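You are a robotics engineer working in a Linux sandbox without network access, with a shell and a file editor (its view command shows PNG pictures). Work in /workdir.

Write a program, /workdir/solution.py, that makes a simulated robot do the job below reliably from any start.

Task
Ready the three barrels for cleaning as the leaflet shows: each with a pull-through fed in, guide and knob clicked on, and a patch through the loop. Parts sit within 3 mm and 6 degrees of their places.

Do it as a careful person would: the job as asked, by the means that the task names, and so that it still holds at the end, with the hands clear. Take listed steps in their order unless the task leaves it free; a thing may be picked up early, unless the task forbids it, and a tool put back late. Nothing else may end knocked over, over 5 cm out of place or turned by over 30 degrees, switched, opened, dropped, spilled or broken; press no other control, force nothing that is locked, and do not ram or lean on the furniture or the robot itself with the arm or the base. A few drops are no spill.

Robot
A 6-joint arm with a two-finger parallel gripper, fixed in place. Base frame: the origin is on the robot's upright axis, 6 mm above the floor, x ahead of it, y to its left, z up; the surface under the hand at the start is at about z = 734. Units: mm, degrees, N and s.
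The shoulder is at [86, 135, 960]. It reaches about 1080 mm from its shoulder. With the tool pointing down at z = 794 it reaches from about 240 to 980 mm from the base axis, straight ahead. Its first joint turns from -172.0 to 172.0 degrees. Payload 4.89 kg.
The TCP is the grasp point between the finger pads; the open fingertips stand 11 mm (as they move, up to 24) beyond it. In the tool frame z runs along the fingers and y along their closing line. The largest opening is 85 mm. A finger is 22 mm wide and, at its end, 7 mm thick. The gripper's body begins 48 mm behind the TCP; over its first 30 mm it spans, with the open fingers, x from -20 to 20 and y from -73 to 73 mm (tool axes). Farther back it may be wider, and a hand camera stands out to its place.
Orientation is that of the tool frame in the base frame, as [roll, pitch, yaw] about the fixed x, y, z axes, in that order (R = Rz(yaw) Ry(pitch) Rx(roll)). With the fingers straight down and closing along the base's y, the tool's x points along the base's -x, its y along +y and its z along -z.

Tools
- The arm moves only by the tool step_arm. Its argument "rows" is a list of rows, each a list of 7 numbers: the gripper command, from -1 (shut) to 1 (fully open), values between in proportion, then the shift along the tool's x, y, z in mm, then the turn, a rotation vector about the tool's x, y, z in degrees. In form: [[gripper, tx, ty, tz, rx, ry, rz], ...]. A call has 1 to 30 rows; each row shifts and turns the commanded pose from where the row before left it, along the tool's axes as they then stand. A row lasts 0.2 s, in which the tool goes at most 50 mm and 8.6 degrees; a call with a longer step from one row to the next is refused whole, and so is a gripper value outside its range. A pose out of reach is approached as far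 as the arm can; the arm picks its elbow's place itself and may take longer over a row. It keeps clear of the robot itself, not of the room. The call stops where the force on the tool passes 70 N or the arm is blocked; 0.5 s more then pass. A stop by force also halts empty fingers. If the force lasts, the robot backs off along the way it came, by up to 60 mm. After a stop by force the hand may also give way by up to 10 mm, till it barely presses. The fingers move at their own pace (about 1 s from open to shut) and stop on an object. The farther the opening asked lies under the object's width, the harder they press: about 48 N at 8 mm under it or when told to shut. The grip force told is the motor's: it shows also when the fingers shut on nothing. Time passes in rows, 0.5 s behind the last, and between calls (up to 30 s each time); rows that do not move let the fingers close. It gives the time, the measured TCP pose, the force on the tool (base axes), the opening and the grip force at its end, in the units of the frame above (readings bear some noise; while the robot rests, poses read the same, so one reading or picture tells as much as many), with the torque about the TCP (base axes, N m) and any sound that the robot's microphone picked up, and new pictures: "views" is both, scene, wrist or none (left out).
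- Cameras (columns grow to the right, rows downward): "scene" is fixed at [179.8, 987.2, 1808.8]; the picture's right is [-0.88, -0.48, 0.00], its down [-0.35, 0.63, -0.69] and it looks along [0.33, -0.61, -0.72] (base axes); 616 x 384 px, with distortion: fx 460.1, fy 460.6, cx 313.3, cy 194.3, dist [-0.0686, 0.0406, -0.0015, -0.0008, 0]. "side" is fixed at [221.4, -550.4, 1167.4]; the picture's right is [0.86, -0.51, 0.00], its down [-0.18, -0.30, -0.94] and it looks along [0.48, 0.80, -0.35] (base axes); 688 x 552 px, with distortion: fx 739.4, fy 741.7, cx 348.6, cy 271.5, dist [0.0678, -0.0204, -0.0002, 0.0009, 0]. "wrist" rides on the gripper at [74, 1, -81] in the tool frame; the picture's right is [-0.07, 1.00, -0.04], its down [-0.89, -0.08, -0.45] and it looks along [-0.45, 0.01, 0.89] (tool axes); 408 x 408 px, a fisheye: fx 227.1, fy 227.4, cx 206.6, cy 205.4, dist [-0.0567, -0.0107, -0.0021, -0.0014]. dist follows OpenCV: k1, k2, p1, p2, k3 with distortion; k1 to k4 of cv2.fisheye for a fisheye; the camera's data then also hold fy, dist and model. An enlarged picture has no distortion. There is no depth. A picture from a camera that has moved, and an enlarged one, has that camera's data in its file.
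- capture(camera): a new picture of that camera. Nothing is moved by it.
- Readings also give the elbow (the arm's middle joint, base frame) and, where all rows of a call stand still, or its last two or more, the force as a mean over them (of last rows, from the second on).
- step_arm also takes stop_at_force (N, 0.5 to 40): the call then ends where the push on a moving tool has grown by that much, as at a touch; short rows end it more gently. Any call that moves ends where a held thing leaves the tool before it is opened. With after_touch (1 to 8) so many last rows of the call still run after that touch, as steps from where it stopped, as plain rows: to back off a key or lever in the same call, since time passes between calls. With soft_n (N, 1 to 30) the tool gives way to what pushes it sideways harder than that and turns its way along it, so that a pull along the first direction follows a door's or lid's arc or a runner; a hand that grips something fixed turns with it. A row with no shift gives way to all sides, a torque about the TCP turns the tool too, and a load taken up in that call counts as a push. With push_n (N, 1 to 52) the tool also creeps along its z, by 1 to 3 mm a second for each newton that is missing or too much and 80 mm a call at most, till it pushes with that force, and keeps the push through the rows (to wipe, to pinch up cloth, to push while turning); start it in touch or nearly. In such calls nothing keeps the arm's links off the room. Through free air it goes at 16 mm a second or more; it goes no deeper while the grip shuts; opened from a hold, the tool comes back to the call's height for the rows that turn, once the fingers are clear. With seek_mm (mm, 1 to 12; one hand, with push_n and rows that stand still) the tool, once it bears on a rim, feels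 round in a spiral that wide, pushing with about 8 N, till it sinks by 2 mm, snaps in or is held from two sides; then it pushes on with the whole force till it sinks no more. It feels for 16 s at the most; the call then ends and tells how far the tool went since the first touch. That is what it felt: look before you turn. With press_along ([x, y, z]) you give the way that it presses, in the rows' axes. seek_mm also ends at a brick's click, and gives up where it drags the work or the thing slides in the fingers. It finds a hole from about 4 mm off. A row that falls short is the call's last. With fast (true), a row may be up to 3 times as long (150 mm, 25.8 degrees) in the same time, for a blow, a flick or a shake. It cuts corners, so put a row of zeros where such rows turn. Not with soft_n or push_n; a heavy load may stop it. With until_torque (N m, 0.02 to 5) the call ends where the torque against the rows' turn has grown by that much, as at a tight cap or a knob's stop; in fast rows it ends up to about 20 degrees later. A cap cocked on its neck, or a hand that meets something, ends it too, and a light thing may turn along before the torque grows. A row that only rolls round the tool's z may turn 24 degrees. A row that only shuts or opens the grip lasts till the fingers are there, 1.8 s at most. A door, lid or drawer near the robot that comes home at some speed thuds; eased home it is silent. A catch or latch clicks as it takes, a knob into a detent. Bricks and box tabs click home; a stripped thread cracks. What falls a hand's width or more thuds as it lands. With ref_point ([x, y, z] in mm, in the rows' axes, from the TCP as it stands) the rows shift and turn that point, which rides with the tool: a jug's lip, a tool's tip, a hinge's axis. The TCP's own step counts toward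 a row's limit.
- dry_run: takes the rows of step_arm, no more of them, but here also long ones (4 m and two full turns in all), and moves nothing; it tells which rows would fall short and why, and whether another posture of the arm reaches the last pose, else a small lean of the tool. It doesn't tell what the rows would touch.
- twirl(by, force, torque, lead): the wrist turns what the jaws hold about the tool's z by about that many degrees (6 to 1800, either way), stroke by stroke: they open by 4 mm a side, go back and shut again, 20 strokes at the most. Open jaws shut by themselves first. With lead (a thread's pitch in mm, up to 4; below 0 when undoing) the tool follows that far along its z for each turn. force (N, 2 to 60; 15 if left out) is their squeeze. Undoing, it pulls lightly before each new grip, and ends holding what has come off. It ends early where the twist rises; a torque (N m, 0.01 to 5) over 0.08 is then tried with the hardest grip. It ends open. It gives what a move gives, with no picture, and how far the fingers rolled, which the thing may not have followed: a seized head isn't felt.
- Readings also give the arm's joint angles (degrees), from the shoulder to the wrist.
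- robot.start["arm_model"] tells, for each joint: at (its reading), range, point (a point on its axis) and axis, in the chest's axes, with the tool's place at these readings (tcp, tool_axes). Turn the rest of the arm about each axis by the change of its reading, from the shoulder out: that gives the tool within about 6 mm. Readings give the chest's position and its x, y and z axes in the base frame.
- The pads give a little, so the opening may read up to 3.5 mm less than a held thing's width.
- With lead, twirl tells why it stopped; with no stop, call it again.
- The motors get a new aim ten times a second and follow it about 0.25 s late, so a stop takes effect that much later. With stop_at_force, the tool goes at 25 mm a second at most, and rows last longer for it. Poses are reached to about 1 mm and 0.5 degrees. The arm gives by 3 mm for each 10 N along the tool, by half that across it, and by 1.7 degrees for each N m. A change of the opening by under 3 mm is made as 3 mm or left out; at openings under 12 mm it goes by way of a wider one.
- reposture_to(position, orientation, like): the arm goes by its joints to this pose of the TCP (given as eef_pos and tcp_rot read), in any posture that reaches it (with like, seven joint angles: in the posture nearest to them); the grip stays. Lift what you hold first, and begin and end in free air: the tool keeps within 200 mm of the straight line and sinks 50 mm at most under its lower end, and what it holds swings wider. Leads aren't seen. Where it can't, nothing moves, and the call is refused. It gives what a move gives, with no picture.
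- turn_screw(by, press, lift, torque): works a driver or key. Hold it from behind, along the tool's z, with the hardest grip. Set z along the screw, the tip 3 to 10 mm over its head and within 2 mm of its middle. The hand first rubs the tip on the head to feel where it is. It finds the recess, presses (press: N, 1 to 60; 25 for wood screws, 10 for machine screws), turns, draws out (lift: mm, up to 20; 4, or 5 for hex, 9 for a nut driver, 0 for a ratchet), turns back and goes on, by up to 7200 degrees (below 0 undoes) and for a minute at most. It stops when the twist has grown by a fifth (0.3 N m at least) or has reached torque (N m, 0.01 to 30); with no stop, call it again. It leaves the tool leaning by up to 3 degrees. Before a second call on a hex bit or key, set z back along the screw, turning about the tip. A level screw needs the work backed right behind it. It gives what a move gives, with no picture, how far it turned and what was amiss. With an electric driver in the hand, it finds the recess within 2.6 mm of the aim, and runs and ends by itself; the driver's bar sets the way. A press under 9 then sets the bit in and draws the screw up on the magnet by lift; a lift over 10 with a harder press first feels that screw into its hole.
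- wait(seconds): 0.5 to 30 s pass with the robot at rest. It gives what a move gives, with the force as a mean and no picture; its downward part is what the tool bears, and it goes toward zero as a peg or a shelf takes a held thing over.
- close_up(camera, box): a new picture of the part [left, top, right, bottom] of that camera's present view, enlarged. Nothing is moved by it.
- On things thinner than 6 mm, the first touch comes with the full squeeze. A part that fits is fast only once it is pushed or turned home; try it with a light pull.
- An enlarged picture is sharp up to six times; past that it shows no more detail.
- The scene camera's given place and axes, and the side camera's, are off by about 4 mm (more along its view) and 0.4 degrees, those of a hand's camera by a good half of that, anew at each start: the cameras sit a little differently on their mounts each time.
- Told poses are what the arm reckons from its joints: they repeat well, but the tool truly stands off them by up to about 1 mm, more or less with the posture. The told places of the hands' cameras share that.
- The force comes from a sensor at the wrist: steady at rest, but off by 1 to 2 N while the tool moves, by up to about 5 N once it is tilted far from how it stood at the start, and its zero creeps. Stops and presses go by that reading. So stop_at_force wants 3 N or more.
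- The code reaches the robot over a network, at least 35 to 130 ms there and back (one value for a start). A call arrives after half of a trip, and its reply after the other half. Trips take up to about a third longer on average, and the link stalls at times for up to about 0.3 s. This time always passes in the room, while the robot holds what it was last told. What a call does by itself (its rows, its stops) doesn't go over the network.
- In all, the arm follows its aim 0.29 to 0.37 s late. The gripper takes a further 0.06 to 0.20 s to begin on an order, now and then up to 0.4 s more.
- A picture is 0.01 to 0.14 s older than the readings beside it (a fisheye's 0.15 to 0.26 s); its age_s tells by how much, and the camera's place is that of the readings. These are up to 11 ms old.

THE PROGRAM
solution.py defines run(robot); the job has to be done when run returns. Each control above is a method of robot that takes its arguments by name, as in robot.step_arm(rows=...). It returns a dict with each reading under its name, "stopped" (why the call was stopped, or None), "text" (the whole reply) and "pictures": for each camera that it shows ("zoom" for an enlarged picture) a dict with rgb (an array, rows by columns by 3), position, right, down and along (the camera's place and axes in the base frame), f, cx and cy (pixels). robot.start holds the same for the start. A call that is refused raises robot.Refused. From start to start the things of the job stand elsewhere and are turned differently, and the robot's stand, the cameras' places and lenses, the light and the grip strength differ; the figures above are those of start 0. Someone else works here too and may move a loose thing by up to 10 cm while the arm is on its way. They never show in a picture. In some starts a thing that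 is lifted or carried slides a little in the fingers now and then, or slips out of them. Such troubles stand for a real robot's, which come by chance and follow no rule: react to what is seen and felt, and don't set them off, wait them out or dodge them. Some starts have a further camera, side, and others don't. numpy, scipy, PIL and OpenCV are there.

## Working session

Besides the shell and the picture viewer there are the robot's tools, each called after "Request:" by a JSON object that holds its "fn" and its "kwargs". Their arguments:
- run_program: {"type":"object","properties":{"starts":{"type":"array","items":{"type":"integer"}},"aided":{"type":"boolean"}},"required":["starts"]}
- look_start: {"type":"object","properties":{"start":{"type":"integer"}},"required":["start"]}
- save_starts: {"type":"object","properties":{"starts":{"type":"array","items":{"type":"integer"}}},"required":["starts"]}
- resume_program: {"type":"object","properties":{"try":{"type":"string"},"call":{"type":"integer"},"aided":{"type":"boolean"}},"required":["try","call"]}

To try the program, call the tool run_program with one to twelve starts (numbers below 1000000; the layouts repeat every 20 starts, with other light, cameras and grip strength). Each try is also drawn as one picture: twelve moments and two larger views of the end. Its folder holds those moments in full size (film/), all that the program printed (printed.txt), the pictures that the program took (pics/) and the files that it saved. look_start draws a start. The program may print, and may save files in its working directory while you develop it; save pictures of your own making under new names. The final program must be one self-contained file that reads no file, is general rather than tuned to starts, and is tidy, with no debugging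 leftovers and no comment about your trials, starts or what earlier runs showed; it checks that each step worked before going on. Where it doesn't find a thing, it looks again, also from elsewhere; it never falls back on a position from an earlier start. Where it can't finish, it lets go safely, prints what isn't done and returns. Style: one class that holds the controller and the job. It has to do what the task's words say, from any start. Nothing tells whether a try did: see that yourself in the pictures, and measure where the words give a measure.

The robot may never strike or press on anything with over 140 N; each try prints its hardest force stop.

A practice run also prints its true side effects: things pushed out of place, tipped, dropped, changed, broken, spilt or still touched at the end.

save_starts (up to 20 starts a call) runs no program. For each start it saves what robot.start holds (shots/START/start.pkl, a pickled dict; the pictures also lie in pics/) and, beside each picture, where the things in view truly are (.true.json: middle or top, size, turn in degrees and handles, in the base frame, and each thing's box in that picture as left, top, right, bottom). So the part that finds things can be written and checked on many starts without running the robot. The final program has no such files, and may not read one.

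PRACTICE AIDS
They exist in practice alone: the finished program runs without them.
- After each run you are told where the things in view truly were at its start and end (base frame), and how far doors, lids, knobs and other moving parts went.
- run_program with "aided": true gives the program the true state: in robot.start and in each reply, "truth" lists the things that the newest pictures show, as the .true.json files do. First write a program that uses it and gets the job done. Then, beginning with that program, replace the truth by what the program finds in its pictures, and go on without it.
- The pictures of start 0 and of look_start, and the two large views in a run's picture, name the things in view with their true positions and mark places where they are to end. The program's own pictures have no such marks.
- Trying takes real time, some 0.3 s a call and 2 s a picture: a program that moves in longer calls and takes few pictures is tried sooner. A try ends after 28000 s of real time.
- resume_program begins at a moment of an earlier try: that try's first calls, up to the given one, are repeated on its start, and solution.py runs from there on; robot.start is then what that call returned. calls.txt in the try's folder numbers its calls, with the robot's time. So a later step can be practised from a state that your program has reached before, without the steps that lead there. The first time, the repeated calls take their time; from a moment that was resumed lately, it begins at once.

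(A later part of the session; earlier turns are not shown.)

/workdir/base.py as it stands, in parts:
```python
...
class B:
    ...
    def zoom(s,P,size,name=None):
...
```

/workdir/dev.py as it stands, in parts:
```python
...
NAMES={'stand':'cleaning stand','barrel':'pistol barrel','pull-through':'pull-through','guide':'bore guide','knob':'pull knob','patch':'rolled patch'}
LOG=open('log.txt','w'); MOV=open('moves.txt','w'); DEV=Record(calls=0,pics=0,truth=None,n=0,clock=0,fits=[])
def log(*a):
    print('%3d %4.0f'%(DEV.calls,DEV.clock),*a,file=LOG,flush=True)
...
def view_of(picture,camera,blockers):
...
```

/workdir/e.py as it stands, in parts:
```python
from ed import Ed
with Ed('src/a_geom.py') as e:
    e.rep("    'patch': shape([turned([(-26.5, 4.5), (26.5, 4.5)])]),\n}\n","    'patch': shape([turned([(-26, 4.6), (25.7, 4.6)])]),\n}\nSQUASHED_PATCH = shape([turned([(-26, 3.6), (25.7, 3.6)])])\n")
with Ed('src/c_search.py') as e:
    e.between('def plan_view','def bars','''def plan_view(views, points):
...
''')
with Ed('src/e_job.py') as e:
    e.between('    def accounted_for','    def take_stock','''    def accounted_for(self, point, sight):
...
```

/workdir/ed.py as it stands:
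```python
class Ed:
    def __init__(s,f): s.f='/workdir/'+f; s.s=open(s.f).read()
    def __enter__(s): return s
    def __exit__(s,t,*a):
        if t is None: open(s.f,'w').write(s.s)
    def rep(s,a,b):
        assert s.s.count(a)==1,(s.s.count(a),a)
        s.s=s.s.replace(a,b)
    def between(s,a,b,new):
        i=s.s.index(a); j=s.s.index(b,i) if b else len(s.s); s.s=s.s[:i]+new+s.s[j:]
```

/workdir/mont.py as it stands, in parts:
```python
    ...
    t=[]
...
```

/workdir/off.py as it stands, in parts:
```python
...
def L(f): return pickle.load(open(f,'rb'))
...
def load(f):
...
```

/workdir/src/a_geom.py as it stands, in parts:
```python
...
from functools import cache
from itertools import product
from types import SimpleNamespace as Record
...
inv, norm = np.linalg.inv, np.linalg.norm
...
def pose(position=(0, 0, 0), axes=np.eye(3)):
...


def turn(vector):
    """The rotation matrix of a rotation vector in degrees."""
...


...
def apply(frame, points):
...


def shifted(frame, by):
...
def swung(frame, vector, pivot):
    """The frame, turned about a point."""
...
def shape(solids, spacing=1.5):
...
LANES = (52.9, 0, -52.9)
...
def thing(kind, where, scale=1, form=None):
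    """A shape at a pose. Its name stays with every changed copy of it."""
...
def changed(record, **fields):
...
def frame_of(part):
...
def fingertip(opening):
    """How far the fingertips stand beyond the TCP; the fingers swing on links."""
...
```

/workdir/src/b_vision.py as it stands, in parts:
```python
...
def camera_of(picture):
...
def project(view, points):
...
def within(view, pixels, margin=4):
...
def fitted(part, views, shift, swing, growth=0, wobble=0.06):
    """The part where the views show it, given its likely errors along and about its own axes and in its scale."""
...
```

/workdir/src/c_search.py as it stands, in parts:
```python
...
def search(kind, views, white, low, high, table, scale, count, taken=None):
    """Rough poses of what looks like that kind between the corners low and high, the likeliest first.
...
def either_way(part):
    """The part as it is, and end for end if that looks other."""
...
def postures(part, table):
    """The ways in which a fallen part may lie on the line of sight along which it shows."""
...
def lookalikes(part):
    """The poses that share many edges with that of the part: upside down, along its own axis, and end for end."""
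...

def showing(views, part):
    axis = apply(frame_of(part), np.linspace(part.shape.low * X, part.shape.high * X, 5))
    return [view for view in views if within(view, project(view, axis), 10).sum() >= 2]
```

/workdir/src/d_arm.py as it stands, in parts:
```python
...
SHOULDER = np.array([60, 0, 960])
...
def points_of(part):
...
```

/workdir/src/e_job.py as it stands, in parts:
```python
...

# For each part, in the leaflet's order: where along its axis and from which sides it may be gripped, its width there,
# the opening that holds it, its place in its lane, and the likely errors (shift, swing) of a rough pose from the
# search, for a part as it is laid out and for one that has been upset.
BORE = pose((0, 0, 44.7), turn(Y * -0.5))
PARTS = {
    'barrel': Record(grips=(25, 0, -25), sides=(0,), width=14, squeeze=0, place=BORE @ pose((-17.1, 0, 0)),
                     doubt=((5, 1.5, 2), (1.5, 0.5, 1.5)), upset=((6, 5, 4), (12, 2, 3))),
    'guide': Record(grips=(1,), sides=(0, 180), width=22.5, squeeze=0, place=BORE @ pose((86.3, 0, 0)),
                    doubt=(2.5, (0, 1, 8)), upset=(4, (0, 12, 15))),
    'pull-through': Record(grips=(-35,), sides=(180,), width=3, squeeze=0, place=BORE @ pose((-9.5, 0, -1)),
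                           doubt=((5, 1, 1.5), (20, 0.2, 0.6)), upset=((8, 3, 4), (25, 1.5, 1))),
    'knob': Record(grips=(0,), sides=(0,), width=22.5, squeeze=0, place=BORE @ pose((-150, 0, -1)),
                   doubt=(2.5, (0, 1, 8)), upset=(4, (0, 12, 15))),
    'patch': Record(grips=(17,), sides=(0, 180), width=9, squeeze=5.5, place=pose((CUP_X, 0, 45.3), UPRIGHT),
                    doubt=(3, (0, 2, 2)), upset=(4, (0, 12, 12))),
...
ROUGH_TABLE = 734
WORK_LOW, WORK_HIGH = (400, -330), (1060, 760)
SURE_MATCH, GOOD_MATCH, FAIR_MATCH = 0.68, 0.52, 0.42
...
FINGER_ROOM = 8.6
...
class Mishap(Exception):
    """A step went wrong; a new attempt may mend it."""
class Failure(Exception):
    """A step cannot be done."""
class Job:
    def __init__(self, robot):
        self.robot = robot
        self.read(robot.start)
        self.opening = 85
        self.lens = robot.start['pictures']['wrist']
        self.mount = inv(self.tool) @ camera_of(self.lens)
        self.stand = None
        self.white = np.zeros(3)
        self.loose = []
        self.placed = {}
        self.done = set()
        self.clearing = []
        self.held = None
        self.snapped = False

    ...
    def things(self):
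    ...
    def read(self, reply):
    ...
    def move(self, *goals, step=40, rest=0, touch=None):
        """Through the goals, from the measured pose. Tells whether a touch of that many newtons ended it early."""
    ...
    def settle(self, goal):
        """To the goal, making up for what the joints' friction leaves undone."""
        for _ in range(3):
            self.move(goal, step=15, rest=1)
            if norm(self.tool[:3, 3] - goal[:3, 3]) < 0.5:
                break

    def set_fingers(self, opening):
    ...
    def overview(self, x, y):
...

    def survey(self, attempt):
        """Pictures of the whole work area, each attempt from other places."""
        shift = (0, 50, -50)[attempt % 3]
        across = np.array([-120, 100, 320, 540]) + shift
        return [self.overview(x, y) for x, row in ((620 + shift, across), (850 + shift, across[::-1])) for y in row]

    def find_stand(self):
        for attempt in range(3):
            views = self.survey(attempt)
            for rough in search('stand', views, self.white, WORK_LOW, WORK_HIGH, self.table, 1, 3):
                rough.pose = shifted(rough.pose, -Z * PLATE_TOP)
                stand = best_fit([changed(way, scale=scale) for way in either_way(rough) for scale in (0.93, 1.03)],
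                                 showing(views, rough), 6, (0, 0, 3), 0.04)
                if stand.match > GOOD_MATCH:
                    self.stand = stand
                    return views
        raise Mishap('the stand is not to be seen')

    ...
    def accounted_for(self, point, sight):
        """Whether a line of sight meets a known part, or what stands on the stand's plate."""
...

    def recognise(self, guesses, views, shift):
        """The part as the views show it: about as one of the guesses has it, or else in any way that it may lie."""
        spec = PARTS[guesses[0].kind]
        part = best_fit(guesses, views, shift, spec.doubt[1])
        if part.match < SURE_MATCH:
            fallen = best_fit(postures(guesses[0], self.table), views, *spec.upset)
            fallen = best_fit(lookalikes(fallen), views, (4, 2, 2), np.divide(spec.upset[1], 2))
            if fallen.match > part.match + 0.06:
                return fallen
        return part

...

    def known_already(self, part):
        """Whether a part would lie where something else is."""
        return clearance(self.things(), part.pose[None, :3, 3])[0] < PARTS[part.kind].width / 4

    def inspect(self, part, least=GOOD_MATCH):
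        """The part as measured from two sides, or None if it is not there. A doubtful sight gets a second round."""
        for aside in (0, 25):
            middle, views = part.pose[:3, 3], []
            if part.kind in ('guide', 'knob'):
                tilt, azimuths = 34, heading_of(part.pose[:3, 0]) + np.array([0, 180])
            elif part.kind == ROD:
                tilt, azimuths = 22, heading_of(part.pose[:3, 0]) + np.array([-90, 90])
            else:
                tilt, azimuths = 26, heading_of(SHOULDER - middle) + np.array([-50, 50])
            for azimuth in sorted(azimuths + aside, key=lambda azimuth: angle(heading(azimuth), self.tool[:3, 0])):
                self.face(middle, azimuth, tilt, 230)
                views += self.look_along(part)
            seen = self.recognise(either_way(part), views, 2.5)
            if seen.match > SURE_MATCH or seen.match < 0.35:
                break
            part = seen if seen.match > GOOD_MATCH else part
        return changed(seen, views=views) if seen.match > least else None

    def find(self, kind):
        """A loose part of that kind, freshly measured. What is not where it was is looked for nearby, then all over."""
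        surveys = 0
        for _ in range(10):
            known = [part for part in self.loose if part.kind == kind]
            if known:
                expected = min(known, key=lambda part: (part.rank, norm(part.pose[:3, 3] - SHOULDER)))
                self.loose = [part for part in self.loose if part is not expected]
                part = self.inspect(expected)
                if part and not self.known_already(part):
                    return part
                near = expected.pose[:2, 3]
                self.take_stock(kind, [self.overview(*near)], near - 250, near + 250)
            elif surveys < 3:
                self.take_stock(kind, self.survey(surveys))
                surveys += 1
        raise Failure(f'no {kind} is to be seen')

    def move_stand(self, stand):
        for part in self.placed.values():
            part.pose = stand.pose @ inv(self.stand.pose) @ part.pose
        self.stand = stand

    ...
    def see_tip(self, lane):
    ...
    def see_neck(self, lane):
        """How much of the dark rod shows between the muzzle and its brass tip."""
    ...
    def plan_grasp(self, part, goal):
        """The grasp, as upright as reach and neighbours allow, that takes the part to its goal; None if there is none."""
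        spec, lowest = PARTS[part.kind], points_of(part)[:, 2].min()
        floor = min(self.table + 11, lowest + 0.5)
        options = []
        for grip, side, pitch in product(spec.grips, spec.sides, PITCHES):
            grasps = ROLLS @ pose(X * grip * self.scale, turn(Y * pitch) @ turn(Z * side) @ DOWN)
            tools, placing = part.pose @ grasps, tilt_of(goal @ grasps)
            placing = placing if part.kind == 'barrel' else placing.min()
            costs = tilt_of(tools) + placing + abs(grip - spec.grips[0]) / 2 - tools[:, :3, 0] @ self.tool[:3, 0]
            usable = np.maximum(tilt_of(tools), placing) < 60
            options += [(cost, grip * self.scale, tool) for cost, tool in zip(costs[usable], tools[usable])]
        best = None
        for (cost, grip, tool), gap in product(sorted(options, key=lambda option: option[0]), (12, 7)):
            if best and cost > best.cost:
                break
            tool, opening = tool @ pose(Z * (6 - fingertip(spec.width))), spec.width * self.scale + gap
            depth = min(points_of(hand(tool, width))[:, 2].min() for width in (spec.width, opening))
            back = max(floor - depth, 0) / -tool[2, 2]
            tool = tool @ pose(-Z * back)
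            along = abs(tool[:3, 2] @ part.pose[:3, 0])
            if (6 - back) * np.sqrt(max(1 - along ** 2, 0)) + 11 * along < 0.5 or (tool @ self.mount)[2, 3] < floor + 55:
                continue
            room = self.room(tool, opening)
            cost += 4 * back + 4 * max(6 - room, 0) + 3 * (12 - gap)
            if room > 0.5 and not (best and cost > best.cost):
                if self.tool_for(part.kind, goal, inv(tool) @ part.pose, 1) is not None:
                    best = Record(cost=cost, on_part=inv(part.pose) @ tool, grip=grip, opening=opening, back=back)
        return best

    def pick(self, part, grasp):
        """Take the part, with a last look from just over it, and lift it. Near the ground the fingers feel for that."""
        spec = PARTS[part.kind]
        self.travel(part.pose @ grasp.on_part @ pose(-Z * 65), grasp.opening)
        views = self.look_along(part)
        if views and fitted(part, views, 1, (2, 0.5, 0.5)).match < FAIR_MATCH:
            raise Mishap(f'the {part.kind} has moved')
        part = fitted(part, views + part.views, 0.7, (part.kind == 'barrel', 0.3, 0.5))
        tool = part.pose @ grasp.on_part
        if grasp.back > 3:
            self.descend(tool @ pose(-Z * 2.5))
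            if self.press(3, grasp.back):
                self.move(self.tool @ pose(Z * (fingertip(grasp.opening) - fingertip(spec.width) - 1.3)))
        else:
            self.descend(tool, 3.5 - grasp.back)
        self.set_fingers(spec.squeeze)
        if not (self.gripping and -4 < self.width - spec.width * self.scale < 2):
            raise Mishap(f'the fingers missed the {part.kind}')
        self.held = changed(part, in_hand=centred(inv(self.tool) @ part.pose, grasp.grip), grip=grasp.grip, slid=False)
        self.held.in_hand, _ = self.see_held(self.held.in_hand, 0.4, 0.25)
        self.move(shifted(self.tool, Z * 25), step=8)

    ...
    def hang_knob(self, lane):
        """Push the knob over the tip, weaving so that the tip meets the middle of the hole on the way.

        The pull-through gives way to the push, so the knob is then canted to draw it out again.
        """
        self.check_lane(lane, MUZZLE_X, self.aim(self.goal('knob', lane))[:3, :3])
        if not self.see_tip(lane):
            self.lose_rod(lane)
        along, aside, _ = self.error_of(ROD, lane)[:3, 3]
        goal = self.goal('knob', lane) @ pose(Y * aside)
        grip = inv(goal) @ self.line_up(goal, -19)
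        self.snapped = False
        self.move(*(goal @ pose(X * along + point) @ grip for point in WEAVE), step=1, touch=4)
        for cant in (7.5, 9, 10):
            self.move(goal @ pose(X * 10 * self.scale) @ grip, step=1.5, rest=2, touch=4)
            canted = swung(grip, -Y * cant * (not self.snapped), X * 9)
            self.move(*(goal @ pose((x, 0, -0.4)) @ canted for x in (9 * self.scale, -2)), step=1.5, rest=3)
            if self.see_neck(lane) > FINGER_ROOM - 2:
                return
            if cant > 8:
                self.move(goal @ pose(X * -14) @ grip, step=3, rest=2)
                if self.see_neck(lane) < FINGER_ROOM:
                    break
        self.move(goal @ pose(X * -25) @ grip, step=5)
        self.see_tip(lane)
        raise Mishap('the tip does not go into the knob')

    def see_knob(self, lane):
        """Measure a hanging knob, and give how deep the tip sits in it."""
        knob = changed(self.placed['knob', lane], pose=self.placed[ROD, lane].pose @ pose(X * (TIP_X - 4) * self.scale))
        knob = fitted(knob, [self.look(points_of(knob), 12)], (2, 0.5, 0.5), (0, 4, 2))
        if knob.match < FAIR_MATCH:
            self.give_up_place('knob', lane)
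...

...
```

```bash
cd /workdir && s=59; grep "stock pull\|inspect pull\|MISHAP\|===== pull" runs/045_start$s/log.txt | head -16 | cut -c1-170; s=52; echo; grep "stock guide\|inspect guide\|MISHAP\|===== guide\|grasp" runs/045_start$s/log.txt | sed -n '1p;5,22p' | cut -c1-170
```

```text
 25   36 stock pull-through [663.3 176.5 767.1] 0.81 [604.2 176.9 767.1] 0.86 [734.7 606.4 762.5] 0.73
222  352 ===== pull-through 52.9
230  361 inspect pull-through [603.9 176.5 766.7] 0.82/2 by [ 0.4 -0.1 -0.4] [-4.3  0.   0. ] err [-0.2 -0.9 -2.3] d041_ins
277  432 ===== pull-through 0
285  443 inspect pull-through [663.1 176.4 766.9] 0.82/2 by [ 0.1 -0.2 -0.2] [-8.4 -0.   0.1] err [-0.   0.  -2.1] d056_ins
333  515 ===== pull-through -52.9
349  543 inspect pull-through [687.6 605.9 763.3] -0.57/76 by [-47.    0.5  -1.2] [ -1.  -13.9 177.7] err [ 37.2 447.1  -5.7] d071_ins
351  556 stock pull-through [628.1 611.8 772.4] 0.68
367  593 inspect pull-through [613.4 615.  743.2] 0.54/76 by [ 13.6  15.7 -25.3] [  -2.4  -53.8 -170.4] err [ -2.2 455.7 -25.8] d072_ins
373  612 MISHAP the fingers met something on their way
374  613 ===== pull-through -52.9
391  640 inspect pull-through [572.1 614.2 746.8] -0.61/76 by [-41.3   2.9   2.4] [   0.2 -161.3  -79.4] err [-78.3 455.4 -22.2] d073_ins
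393  652 stock pull-through [633.4 612.6 754.6] 0.72
409  680 inspect pull-through [583.7 610.7 756.6] 0.56/76 by [-49.6   1.1   2.8] [   1.4 -174.6  -41. ] err [-66.7 451.9 -12.4] d074_ins
413  692 MISHAP the pull-through has moved
414  694 ===== pull-through -52.9

 25   36 stock guide [635.8  32.9 763.5] 0.78 [740.1  22.4 763.5] 0.80 [687.9  27.7 763.5] 0.77
131  188 ===== guide 52.9
135  197 inspect guide [635.5  33.4 764. ] 0.85/2 by [-0.5 -0.3  0.4] [  -1.     0.  -179.9] err [ 0.5 -0.6 -2. ] d023_ins
135  197  grasp [ 0.9  0.  17.8] tilt 0 j6 -94 room 10.0 open 33 back 0.0 roll -0 -> -0  0.0s
142  208 MISHAP the fingers missed the guide
144  211 ===== guide 52.9
149  220 inspect guide [687.8  28.1 764. ] 0.86/2 by [-0.5 -0.1  0.5] [  0.7  -0.  179.5] err [ 0.8 -0.9 -2. ] d024_ins
149  220  grasp [-0.9  0.  17.8] tilt 0 j6 86 room 10.0 open 33 back 0.0 roll -0 -> -0  0.0s
154  229 MISHAP the fingers missed the guide
156  232 ===== guide 52.9
161  241 inspect guide [744.1  23.3 764.2] 0.86/2 by [-1.2  3.8  0.7] [  -1.3    0.  -179.8] err [ 1.1  0.3 -1.8] d025_ins
161  241  grasp [ 0.9 -0.  17.8] tilt 0 j6 -94 room 10.0 open 33 back 0.0 roll -0 -> -0  0.0s
185  281 inspect guide [739.7 160.8 788.8] 0.89/2 by [0.1 0.3 0.1] [ 0.   0.3 -0.4] err [ 0.7 -0.2 -1.2] d030_ins
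185  281 ===== guide 0
189  289 inspect guide [639.8  32.3 764.3] 0.86/2 by [-0.6 -4.3  0.3] [ 0.  -0.   0.4] err [ 0.8 -0.7 -1.7] d031_ins
189  289  grasp [-0.9  0.  17.8] tilt 0 j6 85 room 6.2 open 33 back 0.0 roll -0 -> -0  0.0s
196  299 MISHAP stopped in row 3: the held thing left the tool; the commanded pose is now the measured one
203  310 ===== guide 0
208  319 inspect guide [649.3  31.4 764.4] 0.88/18 by [ 0.1 -9.4 -4.9] [-0.2 -0.  -3. ] err [ 1.3  0.4 -1.6] d033_ins
```

```bash
cd /workdir && ls runs/045_start53/pics | head -24 | tr '\n' ' '; python3 mont.py 4 400 $(ls runs/045_start53/pics/*zoom*.png | sed -n '4,5p') $(ls runs/045_start58/pics/*zoom*.png | sed -n '4,6p') $(ls runs/045_start59/pics/*zoom*.png | sed -n '2,4p'); sed -n '/^13[6-9] /p;/^14[0-3] /p' runs/045_start52/moves.txt | cut -c1-140; cat t2.py
```

```text
000_scene.json 000_scene.png 000_side.json 000_side.png 000_wrist.json 000_wrist.png 002_zoom.json 002_zoom.png 005_zoom.json 005_zoom.png 007_zoom.json 007_zoom.png 009_zoom.json 009_zoom.png 012_zoom.json 012_zoom.png 014_zoom.json 014_zoom.png 016_zoom.json 016_zoom.png 019_zoom.json 019_zoom.png 022_zoom.json 022_zoom.png 136 [635.3, 34.5, 848.8] [-180.0, 0.0, -95.8] F [-0.23, -0.41, 0.02] M [0.11, -0.03, -0.02] w 32.8 0.0 7 
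138 [636.3, 33.9, 781.1] [179.9, 0.0, -95.3] F [-0.5, -0.2, 0.4] M [0.03, -0.06, 0.01] w 32.8 0.1 10 8
139 [635.5, 34.6, 782.4] [179.9, 0.0, -95.8] F [0.2, -0.6, -0.3] M [0.09, 0.03, 0.0] w 32.8 0.1 2 
140 [635.5, 34.6, 782.4] [179.9, 0.0, -95.8] F [0.2, -0.3, -0.1] M [0.05, 0.04, 0.0] w 32.8 0.1 2 
141 [635.4, 33.1, 781.5] [-179.4, 0.0, -95.3] F [-0.4, -0.2, -0.1] M [0.04, -0.04, -0.01] w 32.8 0.0 2 
142 [635.3, 33.1, 781.7] [-179.5, 0.0, -95.3] F [-0.17, -0.35, 0.42] M [0.06, 0.06, -0.02] w 25.2 78.8 3 
143 [635.3, 33.1, 781.7] [-179.5, 0.0, -95.3] F [-0.01, -0.42, 0.7] M [0.04, 0.06, -0.02] w 25.2 78.1 3 
exec(open('off.py').read())
def unpack(v):
    pic,cam,bl=v; pic=dict(pic,rgb=cv2.imdecode(pic['rgb'],1))
    v=view_of(pic,cam,[hand(b[1],b[3]) if b[0]=='hand' else thing(*b[:3]) for b in bl]); v.rgb=pic['rgb']; return v
def cen(p): return apply(frame_of(p),{'barrel':(0,0,-5),'pull-through':(18,0,0)}.get(p.kind,(0,0,0)))
ims=[]
for kind in sys.argv[1:]:
  for d in sorted(glob.glob('runs/038*')):
    extra=[]
    for f in sorted(glob.glob(d+'/drop?_%s.pkl'%kind)):
        z=L(f); s=Job.__new__(Job); s.stand=thing(*z['stand']); s.loose=[thing(*p) for p in z['loose']]+extra; s.placed={}; s.white=z['white']
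        t=time.time(); n=len(s.loose); near=z['exp'][:2,3]; T=np.array(z['truth']['centre']); ov=unpack(z['over'])
        s.take_stock(kind,[ov],near-250,near+250); new=s.loose[n:]
        o='%s %s n=%d'%(f[14:22],kind,len(new))
        if new:
            p=min(new,key=lambda p:norm(cen(p)-T)); vs=[unpack(v) for v in z['near']]
            q=s.recognise(either_way(p),vs,2.5); o+=' %.2f %s -> %.2f %s'%(p.match,(cen(p)-T).round(),q.match,(cen(q)-T).round()); extra=[q]
            if norm(cen(q)-T)>4 or q.match<.6: ims+=draw([(p,ov)],1,f[14:22])+draw([(q,vs[0])],1)
        else: ims+=draw([(None,ov)],1,f[14:22])*2
        print(o,'%.1fs'%(time.time()-t))
if ims: show(ims,6,300)
```

View /workdir/v/m.png

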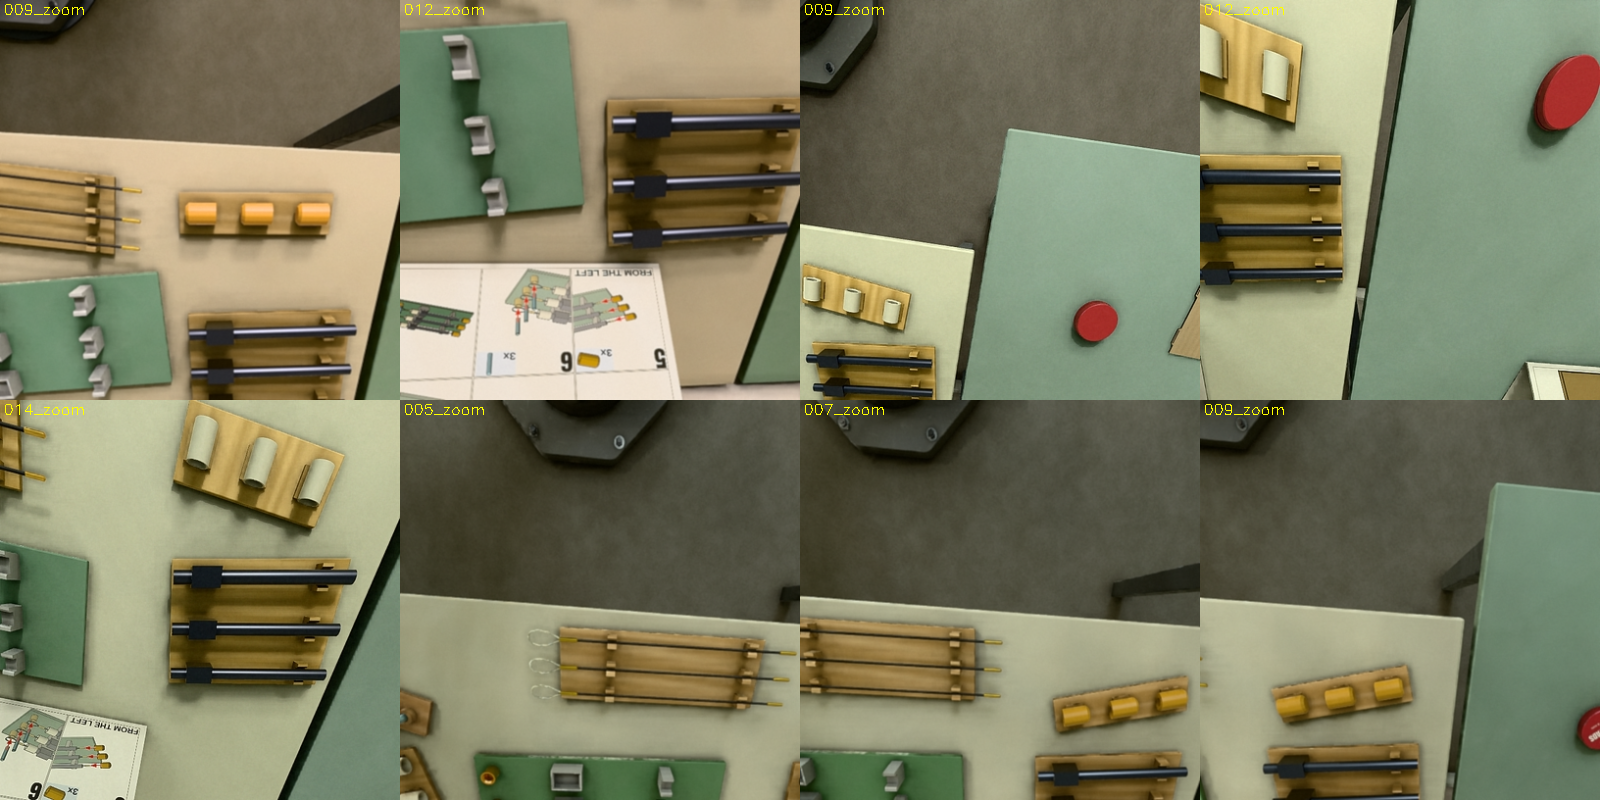

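```bash
cd /workdir && ls runs/045_start52/pics | sed -n '/^13/p;/^14/p' | grep png | tr '\n' ' '; python3 - <<'E'
import cv2,numpy as np
a=cv2.imread('runs/045_start52/d023_ins.png'); b=cv2.imread('runs/045_start58/pics/000_scene.png'); b=cv2.resize(b,(654,408))
cv2.imwrite('v/m.png',np.hstack([a,b]))
E
grep '^15[2-5] ' runs/045_start58/moves.txt | cut -c1-120; grep "calib" runs/045_start5*/log.txt | cut -c1-200
```

```text
133_zoom.png 136_zoom.png 138_zoom.png 142_zoom.png 148_zoom.png 149_zoom.png 152 [926.4, 424.5, 1051.9] [165.5, 26.9, 176.9] F [-1.13, 0.69, -2.97] M [-0.01, -0.28, -0.07] w 85.1 0.1 8 
154 [1037.5, 333.7, 875.7] [149.4, 23.6, 141.6] F [-3.83, 1.9, 2.14] M [-0.03, -0.44, -0.17] w 85.1 0.1 8 
155 [1037.4, 333.7, 875.9] [149.3, 23.6, 141.7] F [-0.6, 1.58, -4.35] M [-0.03, -0.43, -0.16] w 85.1 0.1 3 
runs/045_start50/log.txt: 25   35 calib [833.4 283.2 742.3] [  0.    0.  -77.6] 0.915 0.76 0.89 [-1.1 -3.1  1.2] [-0.4 -0.1 -0. ] err [-0.6  0.2 -1.2] d001_cal
runs/045_start51/log.txt: 25   35 calib [806.3  86.6 736. ] [  0.    0.  -87.1] 0.913 0.84 0.94 [-2.5 -1.8  2.6] [-0.2  0.   0. ] err [ 0.3  0.6 -0.6] d001_cal
runs/045_start52/log.txt: 25   36 calib [691.3 241.3 746.4] [ -0.   -0.  -90.8] 0.933 0.78 0.93 [-1.2 -2.3  3.1] [-0.1  0.1 -0.2] err [ 1.3  0.3 -0.8] d001_cal
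runs/045_start53/log.txt: 25   38 calib [766.9 329.  729.3] [  0.    0.  -79.8] 1.006 0.82 0.94 [-1.4 -0.1 -4.2] [-0.1  0.1 -0. ] err [ 0.9  1.  -1. ] d001_cal
runs/045_start54/log.txt: 25   37 calib [673.4 282.5 739.2] [  0.    0.  -82.1] 1.059 0.84 0.93 [-1.4 -4.4  3.3] [-0.2  0.2  0. ] err [-0.6  0.5 -0.8] d001_cal
runs/045_start55/log.txt: 25   37 calib [732.7 250.  732.9] [  0.    0.  -72.8] 0.908 0.86 0.96 [-1.5 -3.2 -0.7] [ 0.2  0.1 -0. ] err [-0.3  0.   0.1] d001_cal
runs/045_start56/log.txt: 25   40 calib [749.6 248.8 738. ] [  0.    0.  -86.2] 1.014 0.81 0.92 [-1.6 -1.7  2. ] [-0.2  0.1  0.3] err [-0.4  0.8 -0.1] d001_cal
runs/045_start57/log.txt: 25   36 calib [716.7 206.7 731.5] [  0.    0.  -79.4] 1.038 0.81 0.93 [-0.8 -1.7  0.5] [-0.1  0.3 -0.1] err [-0.3  1.7 -0.1] d001_cal
runs/045_start58/log.txt: 25   38 calib [784.2  48.5 741.9] [ -0.   -0.  -98.2] 0.908 0.85 0.94 [-0.6 -3.   7.1] [-0.2 -0.   0.1] err [0.2 0.5 0.2] d001_cal
runs/045_start59/log.txt: 25   36 calib [823.4  95.1 745.3] [  0.    0.  -89.1] 0.967 0.82 0.96 [-0.4 -2.  -0.8] [-0.1  0.1 -0. ] err [-0.6  0.1 -0. ] d001_cal
```

View /workdir/v/m.png

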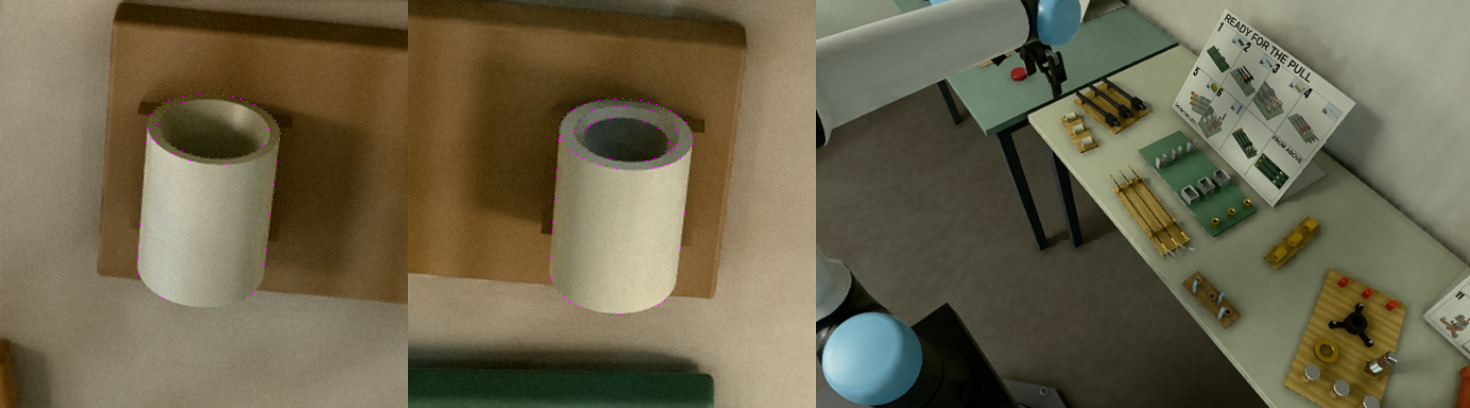

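```bash
cd /workdir && cat > e1.py <<'E'
from ed import Ed
with Ed('src/c_search.py') as e:
    e.between('def showing(',None,'''def showing(views, part):
    axis = apply(frame_of(part), np.linspace(part.shape.low * X, part.shape.high * X, 5))
    return [view for view in views if within(view, project(view, axis), 10).sum() >= 2]


def best_whole_fit(guesses, views, *doubt):
    """The best fit, where edges that lie outside all the views count as not matched."""
    parts = [fitted(guess, views, *doubt) for guess in guesses]
    for part in parts:
        part.match *= np.any([within(view, project(view, points_of(part))) for view in views], axis=0).mean()
    return max(parts, key=lambda part: part.match)
''')
with Ed('src/e_job.py') as e:
    e.between('    def recognise(','    def known_already(','''    def recognise(self, guess, views, shift, upset=True):
        """The part as the views show it: about as the guess has it, or else upset in any way that it may lie."""
        spec = PARTS[guess.kind]
        part = best_whole_fit(either_way(guess), views, shift, spec.doubt[1])
        if upset and part.match < SURE_MATCH:
            fallen = best_whole_fit(postures(guess, self.table), views, *spec.upset)
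            fallen = best_whole_fit(lookalikes(fallen), views, (4, 2, 2), np.divide(spec.upset[1], 2))
            if fallen.match > part.match + 0.06:
                return fallen
        return part

    def take_stock(self, kind, views, rank=0):
        """Add the parts of that kind which the views show best to the loose ones, till all three are known."""
        def wanted():
            return sum(other.kind == kind for other in self.things()) < len(LANES)

        def merit(part):
            misses = sum(norm(part.pose[:2, 3] - spot[:2]) < part.shape.high[0] for spot in self.false_sightings)
            return part.match * part.score ** 0.25 * 0.8 ** misses

        roughs = search(kind, views, self.white, WORK_LOW, WORK_HIGH, self.table, self.scale, 10, self.accounted_for)
        for upset, least in ((False, SURE_MATCH), (True, GOOD_MATCH)):
            parts = [self.recognise(rough, showing(views, rough), PARTS[kind].doubt[0], upset) for rough in roughs
                     if wanted() and not self.accounted_for(rough.pose[:3, 3], rough.sight)]
            DEV.cands.append(parts)
            for part in sorted(parts, key=merit, reverse=True):
                if wanted() and part.match > least and not self.known_already(part):
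                    self.loose.append(changed(part, rank=rank if part.match > SURE_MATCH else 1))

''')
    e.rep("self.recognise(either_way(part), views, 2.5)","self.recognise(part, views, 2.5)")
    e.between('    def find(self, kind):','    def move_stand(','''    def find(self, kind):
        """A loose part of that kind, freshly measured. What is not where it was is looked for all over."""
        self.false_sightings = []
        for _ in range(6):
            known = [part for part in self.loose if part.kind == kind]
            if known:
                expected = min(known, key=lambda part: (part.rank, norm(part.pose[:3, 3] - SHOULDER)))
                self.loose = [part for part in self.loose if part is not expected]
                part = self.inspect(expected)
                if part and not self.known_already(part):
                    return part
                self.false_sightings.append(expected.pose[:3, 3])
            self.take_stock(kind, self.survey(), -1)
        raise Failure(f'no {kind} is to be seen')

''')
    e.between('    def survey(','    def find_stand(','''    def survey(self):
        """Pictures of the whole work area, each time from other places."""
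        shift = next(self.survey_shifts)
        across = np.arange(-170, 650, 195) + shift
        return [self.overview(x, y) for x, row in ((620 + shift, across), (840 + shift, across[::-1])) for y in row]

''')
    e.rep('''        for attempt in range(3):
            views = self.survey(attempt)''','''        for _ in range(3):
            views = self.survey()''')
    e.rep("        self.loose = []\n        self.placed","        self.survey_shifts = cycle((0, -60, 30, -30))\n        self.false_sightings = []\n        self.loose = []\n        self.placed")
    e.rep("(400, -330), (1060, 760)","(400, -360), (1060, 830)")
with Ed('src/a_geom.py') as e:
    e.rep("from itertools import product","from itertools import cycle, product")
with Ed('dev.py') as e:
    e.rep("fits=[])\ndef log","fits=[],cands=[])\ndef log")
E
python3 e1.py; cat > t3.py <<'E'
exec(open('off.py').read())
import re
DEV=Record(cands=[])
def survey_of(d):
    l=[l for l in open(d+'/log.txt') if 'calib' in l][-1]; A=[np.array(a.split(),float) for a in re.findall(r'\[(.*?)\]',l)]
    corr=pose(A[2],turn(A[3])); vs=[]
    for f in sorted(glob.glob(d+'/pics/*zoom.json'))[:10]:
        j=json.load(open(f))
        if j['position'][2]<1080 : continue
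        j['rgb']=np.array(Image.open(f[:-4]+'png').convert('RGB')); v=view_of(j,camera_of(j)@corr,[]); v.rgb=j['rgb']; vs.append(v)
    S=L(sorted(glob.glob(d+'/state*'),key=lambda f:int(f.split('state')[1][:-4]))[0])
    s=Job.__new__(Job); s.stand=thing(*S['stand']); s.loose=[]; s.placed={}; s.white=S['white']; s.false_sightings=[]
    return s,vs
if __name__=='__main__':
  for d in sys.argv[1:]:
    s,vs=survey_of(d); o=d[-2:]+' %d'%len(vs); t=time.time()
    for kind in PARTS:
        DEV.cands=[]; s.take_stock(kind,vs); got=[p for p in s.loose if p.kind==kind]
        rest=[p for p in DEV.cands[0] if all(norm(p.pose[:3,3]-g.pose[:3,3])>12 for g in got)]
        o+=' | '+' '.join('%2d'%(100*p.match) for p in got)+' /%2d'%max([100*p.match for p in rest]+[0])+(' U'+str([(int(100*p.match),*p.pose[:3,3].astype(int).tolist()) for p in sorted(DEV.cands[1],key=lambda p:-p.match)[:3]]) if DEV.cands[1] else '')
    print(o,'%.0fs'%(time.time()-t),flush=True)
E
(python3 t3.py runs/045_start5[0-4] > /tmp/a.txt 2>&1 &  python3 t3.py runs/045_start5[5-9] > /tmp/b.txt 2>&1; wait); cat /tmp/a.txt /tmp/b.txt
```

```text
50 8 | 81 80 71 /42 | 80 73 75 /53 | 70 71 71 /55 | 71 75 68 /41 | 74 80 74 /49 19s
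51 8 | 85 81 83 /48 | 91 89 85 /60 | 81 79 78 /58 | 82 78 75 /37 | 92 76 85 /47 19s
52 8 | 83 81 70 /50 | 78 79 76 /67 | 77 75 74 /60 | 79 79 74 /42 | 87 97 88 /52 18s
53 8 | 79 82 68 /53 U[(68, 600, 594, 735), (65, 642, 287, 734), (57, 951, 319, 746)] | 84 80 84 /49 | 80 82 81 /51 | 79 81 /49 U[(49, 1012, 535, 748)] | 83 84 89 /65 U[(89, 839, 555, 760), (87, 826, 603, 780), (81, 833, 623, 753)] 77s
54 8 | 89 87 84 /56 | 89 89 88 /42 | 80 80 76 /48 | 80 75 73 /43 | 95 84 84 /59 9s
55 8 | 83 77 79 /55 | 78 75 77 /48 | 85 82 83 /53 | 84 79 73 /45 | 87 81 81 /60 18s
56 8 | 80 82 78 /48 | 85 84 81 /52 | 80 79 78 /55 | 70 68 67 /34 U[(67, 688, -38, 754), (61, 650, -221, 740)] | 87 87 83 /52 23s
57 8 | 74 76 72 /56 | 80 81 79 /51 | 79 77 77 /61 | 72 68 68 / 0 | 98 89 81 /40 17s
58 8 | 87 88 82 /56 | 81 78 81 /66 | 82 82 84 /56 | 84 72 71 / 0 | 87 91 79 /74 25s
59 8 | 83 77 77 /52 | 89 89 82 /45 | 85 80 82 /63 | 74 73 72 / 0 | 80 86 85 /73 23s
```

```bash
cd /workdir && cat > e1.py <<'E'
from ed import Ed
with Ed('src/e_job.py') as e:
    e.between('    def take_stock(','    def known_already(','''    def take_stock(self, kinds, views, rank=0):
        """Add the parts of these kinds which the views show best to the loose ones, till three of each are known."""
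        def wanted():
            return sum(other.kind == kind for other in self.things()) < len(LANES)

        def merit(part):
            misses = sum(norm(part.pose[:2, 3] - spot[:2]) < part.shape.high[0] for spot in self.false_sightings)
            return part.match * part.score ** 0.3 * 0.8 ** misses

        for (upset, least), kind in product(((False, SURE_MATCH - 0.04), (True, GOOD_MATCH)), kinds):
            if wanted():
                roughs = search(kind, views, self.white, WORK_LOW, WORK_HIGH, self.table, self.scale, 10, self.accounted_for)
                parts = [self.recognise(rough, showing(views, rough), PARTS[kind].doubt[0], upset) for rough in roughs]
                DEV.cands.append(parts)
                for part in sorted(parts, key=merit, reverse=True):
                    if wanted() and part.match > least and not self.known_already(part):
                        self.loose.append(changed(part, rank=rank if part.match > SURE_MATCH else 1))

''')
    e.rep("self.take_stock(kind, self.survey(), -1)","self.take_stock([kind], self.survey(), -1)")
    e.rep("""        for kind in PARTS:
            self.take_stock(kind, views)
""","""        self.take_stock(PARTS, views)
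""")
    e.rep("""where along its axis and from which sides it may be gripped, its width there,
# the opening that holds it, its place in its lane, and the likely errors (shift, swing) of a rough pose from the
# search, for a part as it is laid out and for one that has been upset.""","""where along its axis and from which sides it may be gripped, how far the
# fingertips go past that point, its width there, the opening that holds it, its place in its lane, and the likely
# errors (shift, swing) of a rough pose from the search, for a part as it is laid out and for one that has been upset.""")
    e.rep("sides=(0,), width=14","sides=(0,), depth=6, width=14")
    e.rep("sides=(0, 180), width=22.5","sides=(0, 180), depth=4.8, width=22.5")
    e.rep("sides=(180,), width=3","sides=(180,), depth=6, width=3")
    e.rep("sides=(0,), width=22.5","sides=(0,), depth=4.8, width=22.5")
    e.rep("sides=(0, 180), width=9","sides=(0, 180), depth=6, width=9")
    e.rep("pose(Z * (6 - fingertip(spec.width)))","pose(Z * (spec.depth - fingertip(spec.width)))")
    e.rep("if (6 - back) * np.sqrt(max(1 - along ** 2, 0)) + 11 * along < 0.5 or (tool @ self.mount)[2, 3] < floor + 55:","bite = (spec.depth - back) * np.sqrt(max(1 - along ** 2, 0)) + 11 * along\n            if bite < 0.5 or (tool @ self.mount)[2, 3] < floor + 55:")
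    e.rep("""        self.set_fingers(spec.squeeze)
        if not (""","""        self.set_fingers(spec.squeeze)
        if self.width > spec.width * self.scale + 1:
            self.set_fingers(grasp.opening)
            self.move(self.tool @ pose(-Z * 2), rest=2)
            self.set_fingers(spec.squeeze)
        if not (""")
with Ed('dev.py') as e:
    e.between("    def take_stock(","    def inspect(","""    def take_stock(s,kinds,*a,**k):
        super().take_stock(kinds,*a,**k)
        for kind in kinds: log('stock',kind,*['%s %.2f'%(p.pose[:3,3],p.match) for p in s.loose if p.kind==kind])
""")
with Ed('t3.py') as e:
    e.between("    for kind in PARTS:",None,"""    DEV.cands=[]; s.take_stock(PARTS,vs)
    for kind,c in zip(PARTS,DEV.cands):
        got=[p for p in s.loose if p.kind==kind]; m=lambda p:p.match*p.score**.3
        rest=[p for p in c if all(norm(p.pose[:3,3]-g.pose[:3,3])>12 for g in got)]
        o+=' | %d min %2d'%(len(got),100*min(p.match for p in got))+' /%2d x%.2f'%(max([100*p.match for p in rest]+[0]),max([m(p) for p in rest]+[0])/min(map(m,got)))
    print(o,len(DEV.cands),'%.0fs'%(time.time()-t),flush=True)
""")
E
python3 e1.py; (python3 t3.py runs/035_start4[0-6] > /tmp/a.txt 2>&1 &  python3 t3.py runs/035_start4[7-9] runs/045_start5[2389] > /tmp/b.txt 2>&1; wait); cat /tmp/a.txt /tmp/b.txt; sed -n '/^6[3-9][0-9] /p' runs/045_start52/log.txt | cut -c1-140 | grep -v held
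```

```text
Traceback (most recent call last):
  File "/workdir/t3.py", line 16, in <module>
    s,vs=survey_of(d); o=d[-2:]+' %d'%len(vs); t=time.time()
         ~~~~~~~~~^^^
  File "/workdir/t3.py", line 5, in survey_of
    l=[l for l in open(d+'/log.txt') if 'calib' in l][-1]; A=[np.array(a.split(),float) for a in re.findall(r'\[(.*?)\]',l)]
                                                              ~~~~~~~~^^^^^^^^^^^^^^^^^
ValueError: could not convert string to float: "'0.82',"
Traceback (most recent call last):
  File "/workdir/t3.py", line 16, in <module>
    s,vs=survey_of(d); o=d[-2:]+' %d'%len(vs); t=time.time()
         ~~~~~~~~~^^^
  File "/workdir/t3.py", line 5, in survey_of
    l=[l for l in open(d+'/log.txt') if 'calib' in l][-1]; A=[np.array(a.split(),float) for a in re.findall(r'\[(.*?)\]',l)]
                                                              ~~~~~~~~^^^^^^^^^^^^^^^^^
ValueError: could not convert string to float: "'0.81',"
637 1018  lane True 0.72 0.31 0.72 0.89 [0.5 0.3 0. ] [0.  0.  0.1] barrel [-0.3  0.4] d129_lane
638 1018  tip True 0.80 [-1.   0.6  0. ] roll 0 err [ 1.9 -0.  -1.8] knob [-15.3  -0.4  68.3] d130_rod
644 1030    STOP stopped in row 25: the force on the tool changed by as much  of 25 [0.1, -0.7, 0.7]
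645 1032    STOP stopped in row 4: the force on the tool changed by as much a of 8 [0.0, -0.5, 0.5]
647 1035  neck 3.1 err [ 2.3 -0.6 -3. ] knob [-2.3  1.  -2.3] [-2 -1  1  8  9  9 10 10 10 10 11 10 11 11 13 12] d133_neck
648 1037    STOP stopped in row 7: the force on the tool changed by as much a of 12 [-0.2, -0.2, -0.1]
650 1040  neck 1.3 err [ 1.2  7.6 -2. ] knob [-1.7  1.  -2.3] [-1 -1  9  9  9  9  9 10  9 10  9  6 11 11 13 12] d134_neck
652 1042  neck 23.9 err [ 1.5 30.2 -2.2] knob [-14.2   0.    0.3] [-2 -1  1 10  9  9  9  8  0  0  0  0  0  5  9  9] d135_neck
655 1050  neck 1.0 err [ 1.2 10.3 -2. ] knob [-2.3  0.9 -2.4] [-1 -1  9  9  9  9  2  0  9 10  8  6 11 11 13 12] d136_neck
657 1052  neck 24.3 err [ 1.5 33.6 -2.2] knob [-14.6   0.5   0.6] [-2 -1  1 10  9 10  6  0  0  0  0  0  0  0  9  9] d137_neck
659 1053  tip False 0.26 [-14.6   0.   -0.3] roll 0 err [ 1.5 33.6 -2.2] knob [-24.6   0.3  -0.6] d138_rod
659 1053 MISHAP the tip does not go into the knob
664 1066    STOP stopped in row 7: the force on the tool changed by as much a of 8 [-0.5, -0.3, 0.3]
666 1069 ===== knob -52.9
671 1078 inspect knob [482.  606.7 763.8] 0.80/2 by [ 0.3 -0.7 -0.1] [ 0.  -0.2  0.1] err [ 1.   0.7 -1.2] d139_ins
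671 1078  grasp [-0.   0.  17.8] tilt 0 j6 115 room 10.0 open 33 back 0.0 roll 0 -> 0  0.0s
681 1099  lane True 0.74 0.20 0.49 0.80 [-0.1 -0.1  0. ] [0. 0. 0.] barrel [0.6 0.7] d141_lane
682 1099  tip False 0.26 [-15.4  -0.4  -0.3] roll -0 err [ 1.5 33.7 -2.2] knob [-15.2  -2.1  70.5] d142_rod
682 1099 MISHAP the loop is not over the cup
686 1111    STOP stopped in row 7: the force on the tool changed by as much a of 9 [-0.2, 0.1, 0.8]
688 1114 ===== knob -52.9
691 1119  lane True 0.67 0.67 0.30 0.85 [-0.6 -0.   0. ] [ 0.   0.  -0.2] barrel [ 0.5 -0.1] d143_lane
696 1128  lane True 0.59 0.34 0.29 0.00 [-0.1 -0.4  0. ] [0.  0.  0.2] barrel [ 0.5 -0.1] d144_lane
698 1131  lane True 0.61 0.61 0.61 0.00 [ 0.2 -0.2  0. ] [0. 0. 0.] barrel [ 0.5 -0.1] d145_lane
```

```bash
cd /workdir && cat > e1.py <<'E'
from ed import Ed
with Ed('src/e_job.py') as e:
    e.between("        for cant in (7.5, 9, 10):",'    def see_knob(','''        for cant in (7.5, 9, 10):
            self.move(goal @ pose((10 * self.scale, 0, -0.3)) @ grip, step=1.5, rest=2, touch=4)
            canted = swung(shifted(grip, Z * 0.7), -Y * cant, X * 9) if not self.snapped else grip
            self.move(*(goal @ pose(X * x) @ canted for x in (9 * self.scale, -2)), step=1.5, rest=3)
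            if self.see_neck(lane) > FINGER_ROOM - 2:
                return
            if cant == 9:
                self.move(goal @ pose(X * -19) @ grip, step=3, rest=2)
                if self.see_tip(lane):
                    raise Mishap('the tip does not go into the knob')

''')
with Ed('t3.py') as e:
    e.rep("re.findall(r'\\[(.*?)\\]',l)]","re.findall(r'\\[(.*?)\\]',l) if \"'\" not in a]")
E
python3 e1.py; (python3 t3.py runs/035_start4[0-6] > /tmp/a.txt 2>&1 &  python3 t3.py runs/035_start4[7-9] runs/045_start5[2389] > /tmp/b.txt 2>&1; wait); cat /tmp/a.txt /tmp/b.txt; cat > hang.sh <<'E'
for d in "$@"; do echo -n "${d: -3}: "; sed -n '/===== knob/,/===== patch/p' $d/log.txt | awk '/===== knob/{printf " |"} / neck /{printf " n%s",$4} /knob depth/{printf " D%s",$5} /snap/{printf " SNAP"} /STOP/{printf " s"} /MISHAP/{printf " X"}' | cut -c1-220; done
E
bash hang.sh runs/045*
```

```text
40 8 | 3 min 79 /56 x0.62 | 3 min 87 /55 x0.56 | 3 min 83 /69 x0.73 | 3 min 75 / 0 x0.00 | 3 min 84 /53 x0.52 5 19s
41 8 | 3 min 75 /52 x0.60 | 3 min 82 /43 x0.45 | 3 min 74 /61 x0.74 | 3 min 73 /58 x0.67 | 3 min 80 /58 x0.57 5 25s
42 8 | 3 min 83 /47 x0.53 | 3 min 86 /53 x0.56 | 3 min 81 /56 x0.60 | 3 min 76 / 0 x0.00 | 3 min 83 /44 x0.43 5 21s
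43 8 | 3 min 83 /49 x0.53 | 3 min 87 /38 x0.32 | 3 min 78 /59 x0.83 | 3 min 76 /76 x0.90 | 3 min 82 /53 x0.62 5 19s
44 8 | 3 min 84 /46 x0.56 | 3 min 89 /46 x0.47 | 3 min 79 /59 x0.78 | 3 min 72 /46 x0.52 | 3 min 82 /51 x0.55 5 20s
45 8 | 3 min 86 /45 x0.51 | 3 min 82 /53 x0.55 | 3 min 74 /48 x0.56 | 3 min 67 /40 x0.46 | 3 min 79 /47 x0.50 5 26s
46 8 | 3 min 81 /42 x0.45 | 3 min 78 /65 x0.67 | 3 min 80 /56 x0.66 | 3 min 76 /51 x0.55 | 3 min 81 /45 x0.43 5 23s
47 8 | 3 min 79 /50 x0.59 | 3 min 83 /53 x0.53 | 3 min 83 /53 x0.63 | 3 min 73 /37 x0.41 | 3 min 86 /52 x0.52 5 19s
48 8 | 3 min 82 /48 x0.53 | 3 min 75 /53 x0.61 | 3 min 76 /58 x0.69 | 3 min 78 /49 x0.49 | 3 min 81 /53 x0.72 5 22s
49 8 | 3 min 85 /45 x0.54 | 3 min 72 /50 x0.60 | 3 min 76 /61 x0.61 | 3 min 69 /53 x0.62 | 3 min 77 /63 x0.77 5 24s
52 8 | 3 min 70 /50 x0.63 | 3 min 76 /67 x0.65 | 3 min 74 /60 x0.89 | 3 min 74 /42 x0.45 | 3 min 87 /52 x0.46 5 18s
53 8 | 3 min 68 /53 x0.78 | 3 min 80 /49 x0.48 | 3 min 80 /51 x0.62 | 3 min 79 /49 x0.70 | 3 min 65 /59 x0.78 6 94s
58 8 | 3 min 82 /56 x0.56 | 3 min 78 /66 x0.71 | 3 min 82 /56 x0.61 | 3 min 71 / 0 x0.00 | 3 min 79 /74 x0.91 5 11s
59 8 | 3 min 77 /52 x0.59 | 3 min 82 /45 x0.42 | 3 min 80 /63 x0.79 | 3 min 72 / 0 x0.00 | 3 min 80 /73 x0.71 5 10s
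t50:  | n9.3 n9.1 D12.0 SNAP n8.3 D14.1 | n8.2 n7.8 D11.4 n10.7 D11.3 SNAP n9.5 D14.3 | s s n10.3 n10.6 D10.9 SNAP n9.3 D13.9
t51:  | s n8.5 n8.2 D11.6 n11.2 D11.7 SNAP n10.6 D14.1 | n7.9 n7.9 D11.5 n10.6 D11.4 SNAP n9.9 D14.1 | n10.4 n10.0 D12.1 SNAP n8.6 D14.0
t52:  | s n8.2 n7.8 D10.2 n10.7 D10.1 SNAP n10.5 D13.9 | n9.6 n9.3 D11.2 SNAP n9.0 D14.0 | s s n3.1 s n1.3 n23.9 n1.0 n24.3 X s | X s | n11.2 n9.5 D11.9 SNAP n7.9 D14.0
t53:  | s n10.7 n11.1 D11.9 SNAP n9.5 D13.9 | s s n8.3 n9.0 D8.9 SNAP n9.1 D14.1
t54:  | n10.6 n10.7 D11.9 SNAP n9.9 D14.2 | s n11.2 n11.6 D12.5 SNAP n11.3 D14.6 | s n12.0 n11.9 D12.5 SNAP n10.6 D14.3
t55:  | s n8.2 n8.5 D11.5 n10.7 D11.3 SNAP n10.4 D14.1 | n7.9 n8.7 D11.8 SNAP n7.1 D14.0 | n9.2 n9.3 D12.0 SNAP n8.4 D14.1
t56:  | s n12.2 n12.4 D12.1 SNAP n10.6 D13.9 | s n10.2 n10.8 D11.5 SNAP n9.5 D14.0 | n11.6 n10.9 D11.4 SNAP n9.7 D14.0
t57:  | n10.4 n10.4 D12.1 SNAP n10.6 D13.9 | n11.3 n11.6 D12.2 SNAP n11.4 D14.1 | n10.3 n10.4 D11.8 SNAP n10.9 D14.0
t58:  | n9.5 n9.3 D12.0 SNAP n8.5 D14.0 | n8.7 n8.5 D11.7 n10.6 D11.9 SNAP n10.1 D14.0
t59:  | n9.8 n9.8 D12.2 SNAP n9.1 D14.0 | n9.0 n9.0 D12.1 SNAP n7.7 D14.1
```

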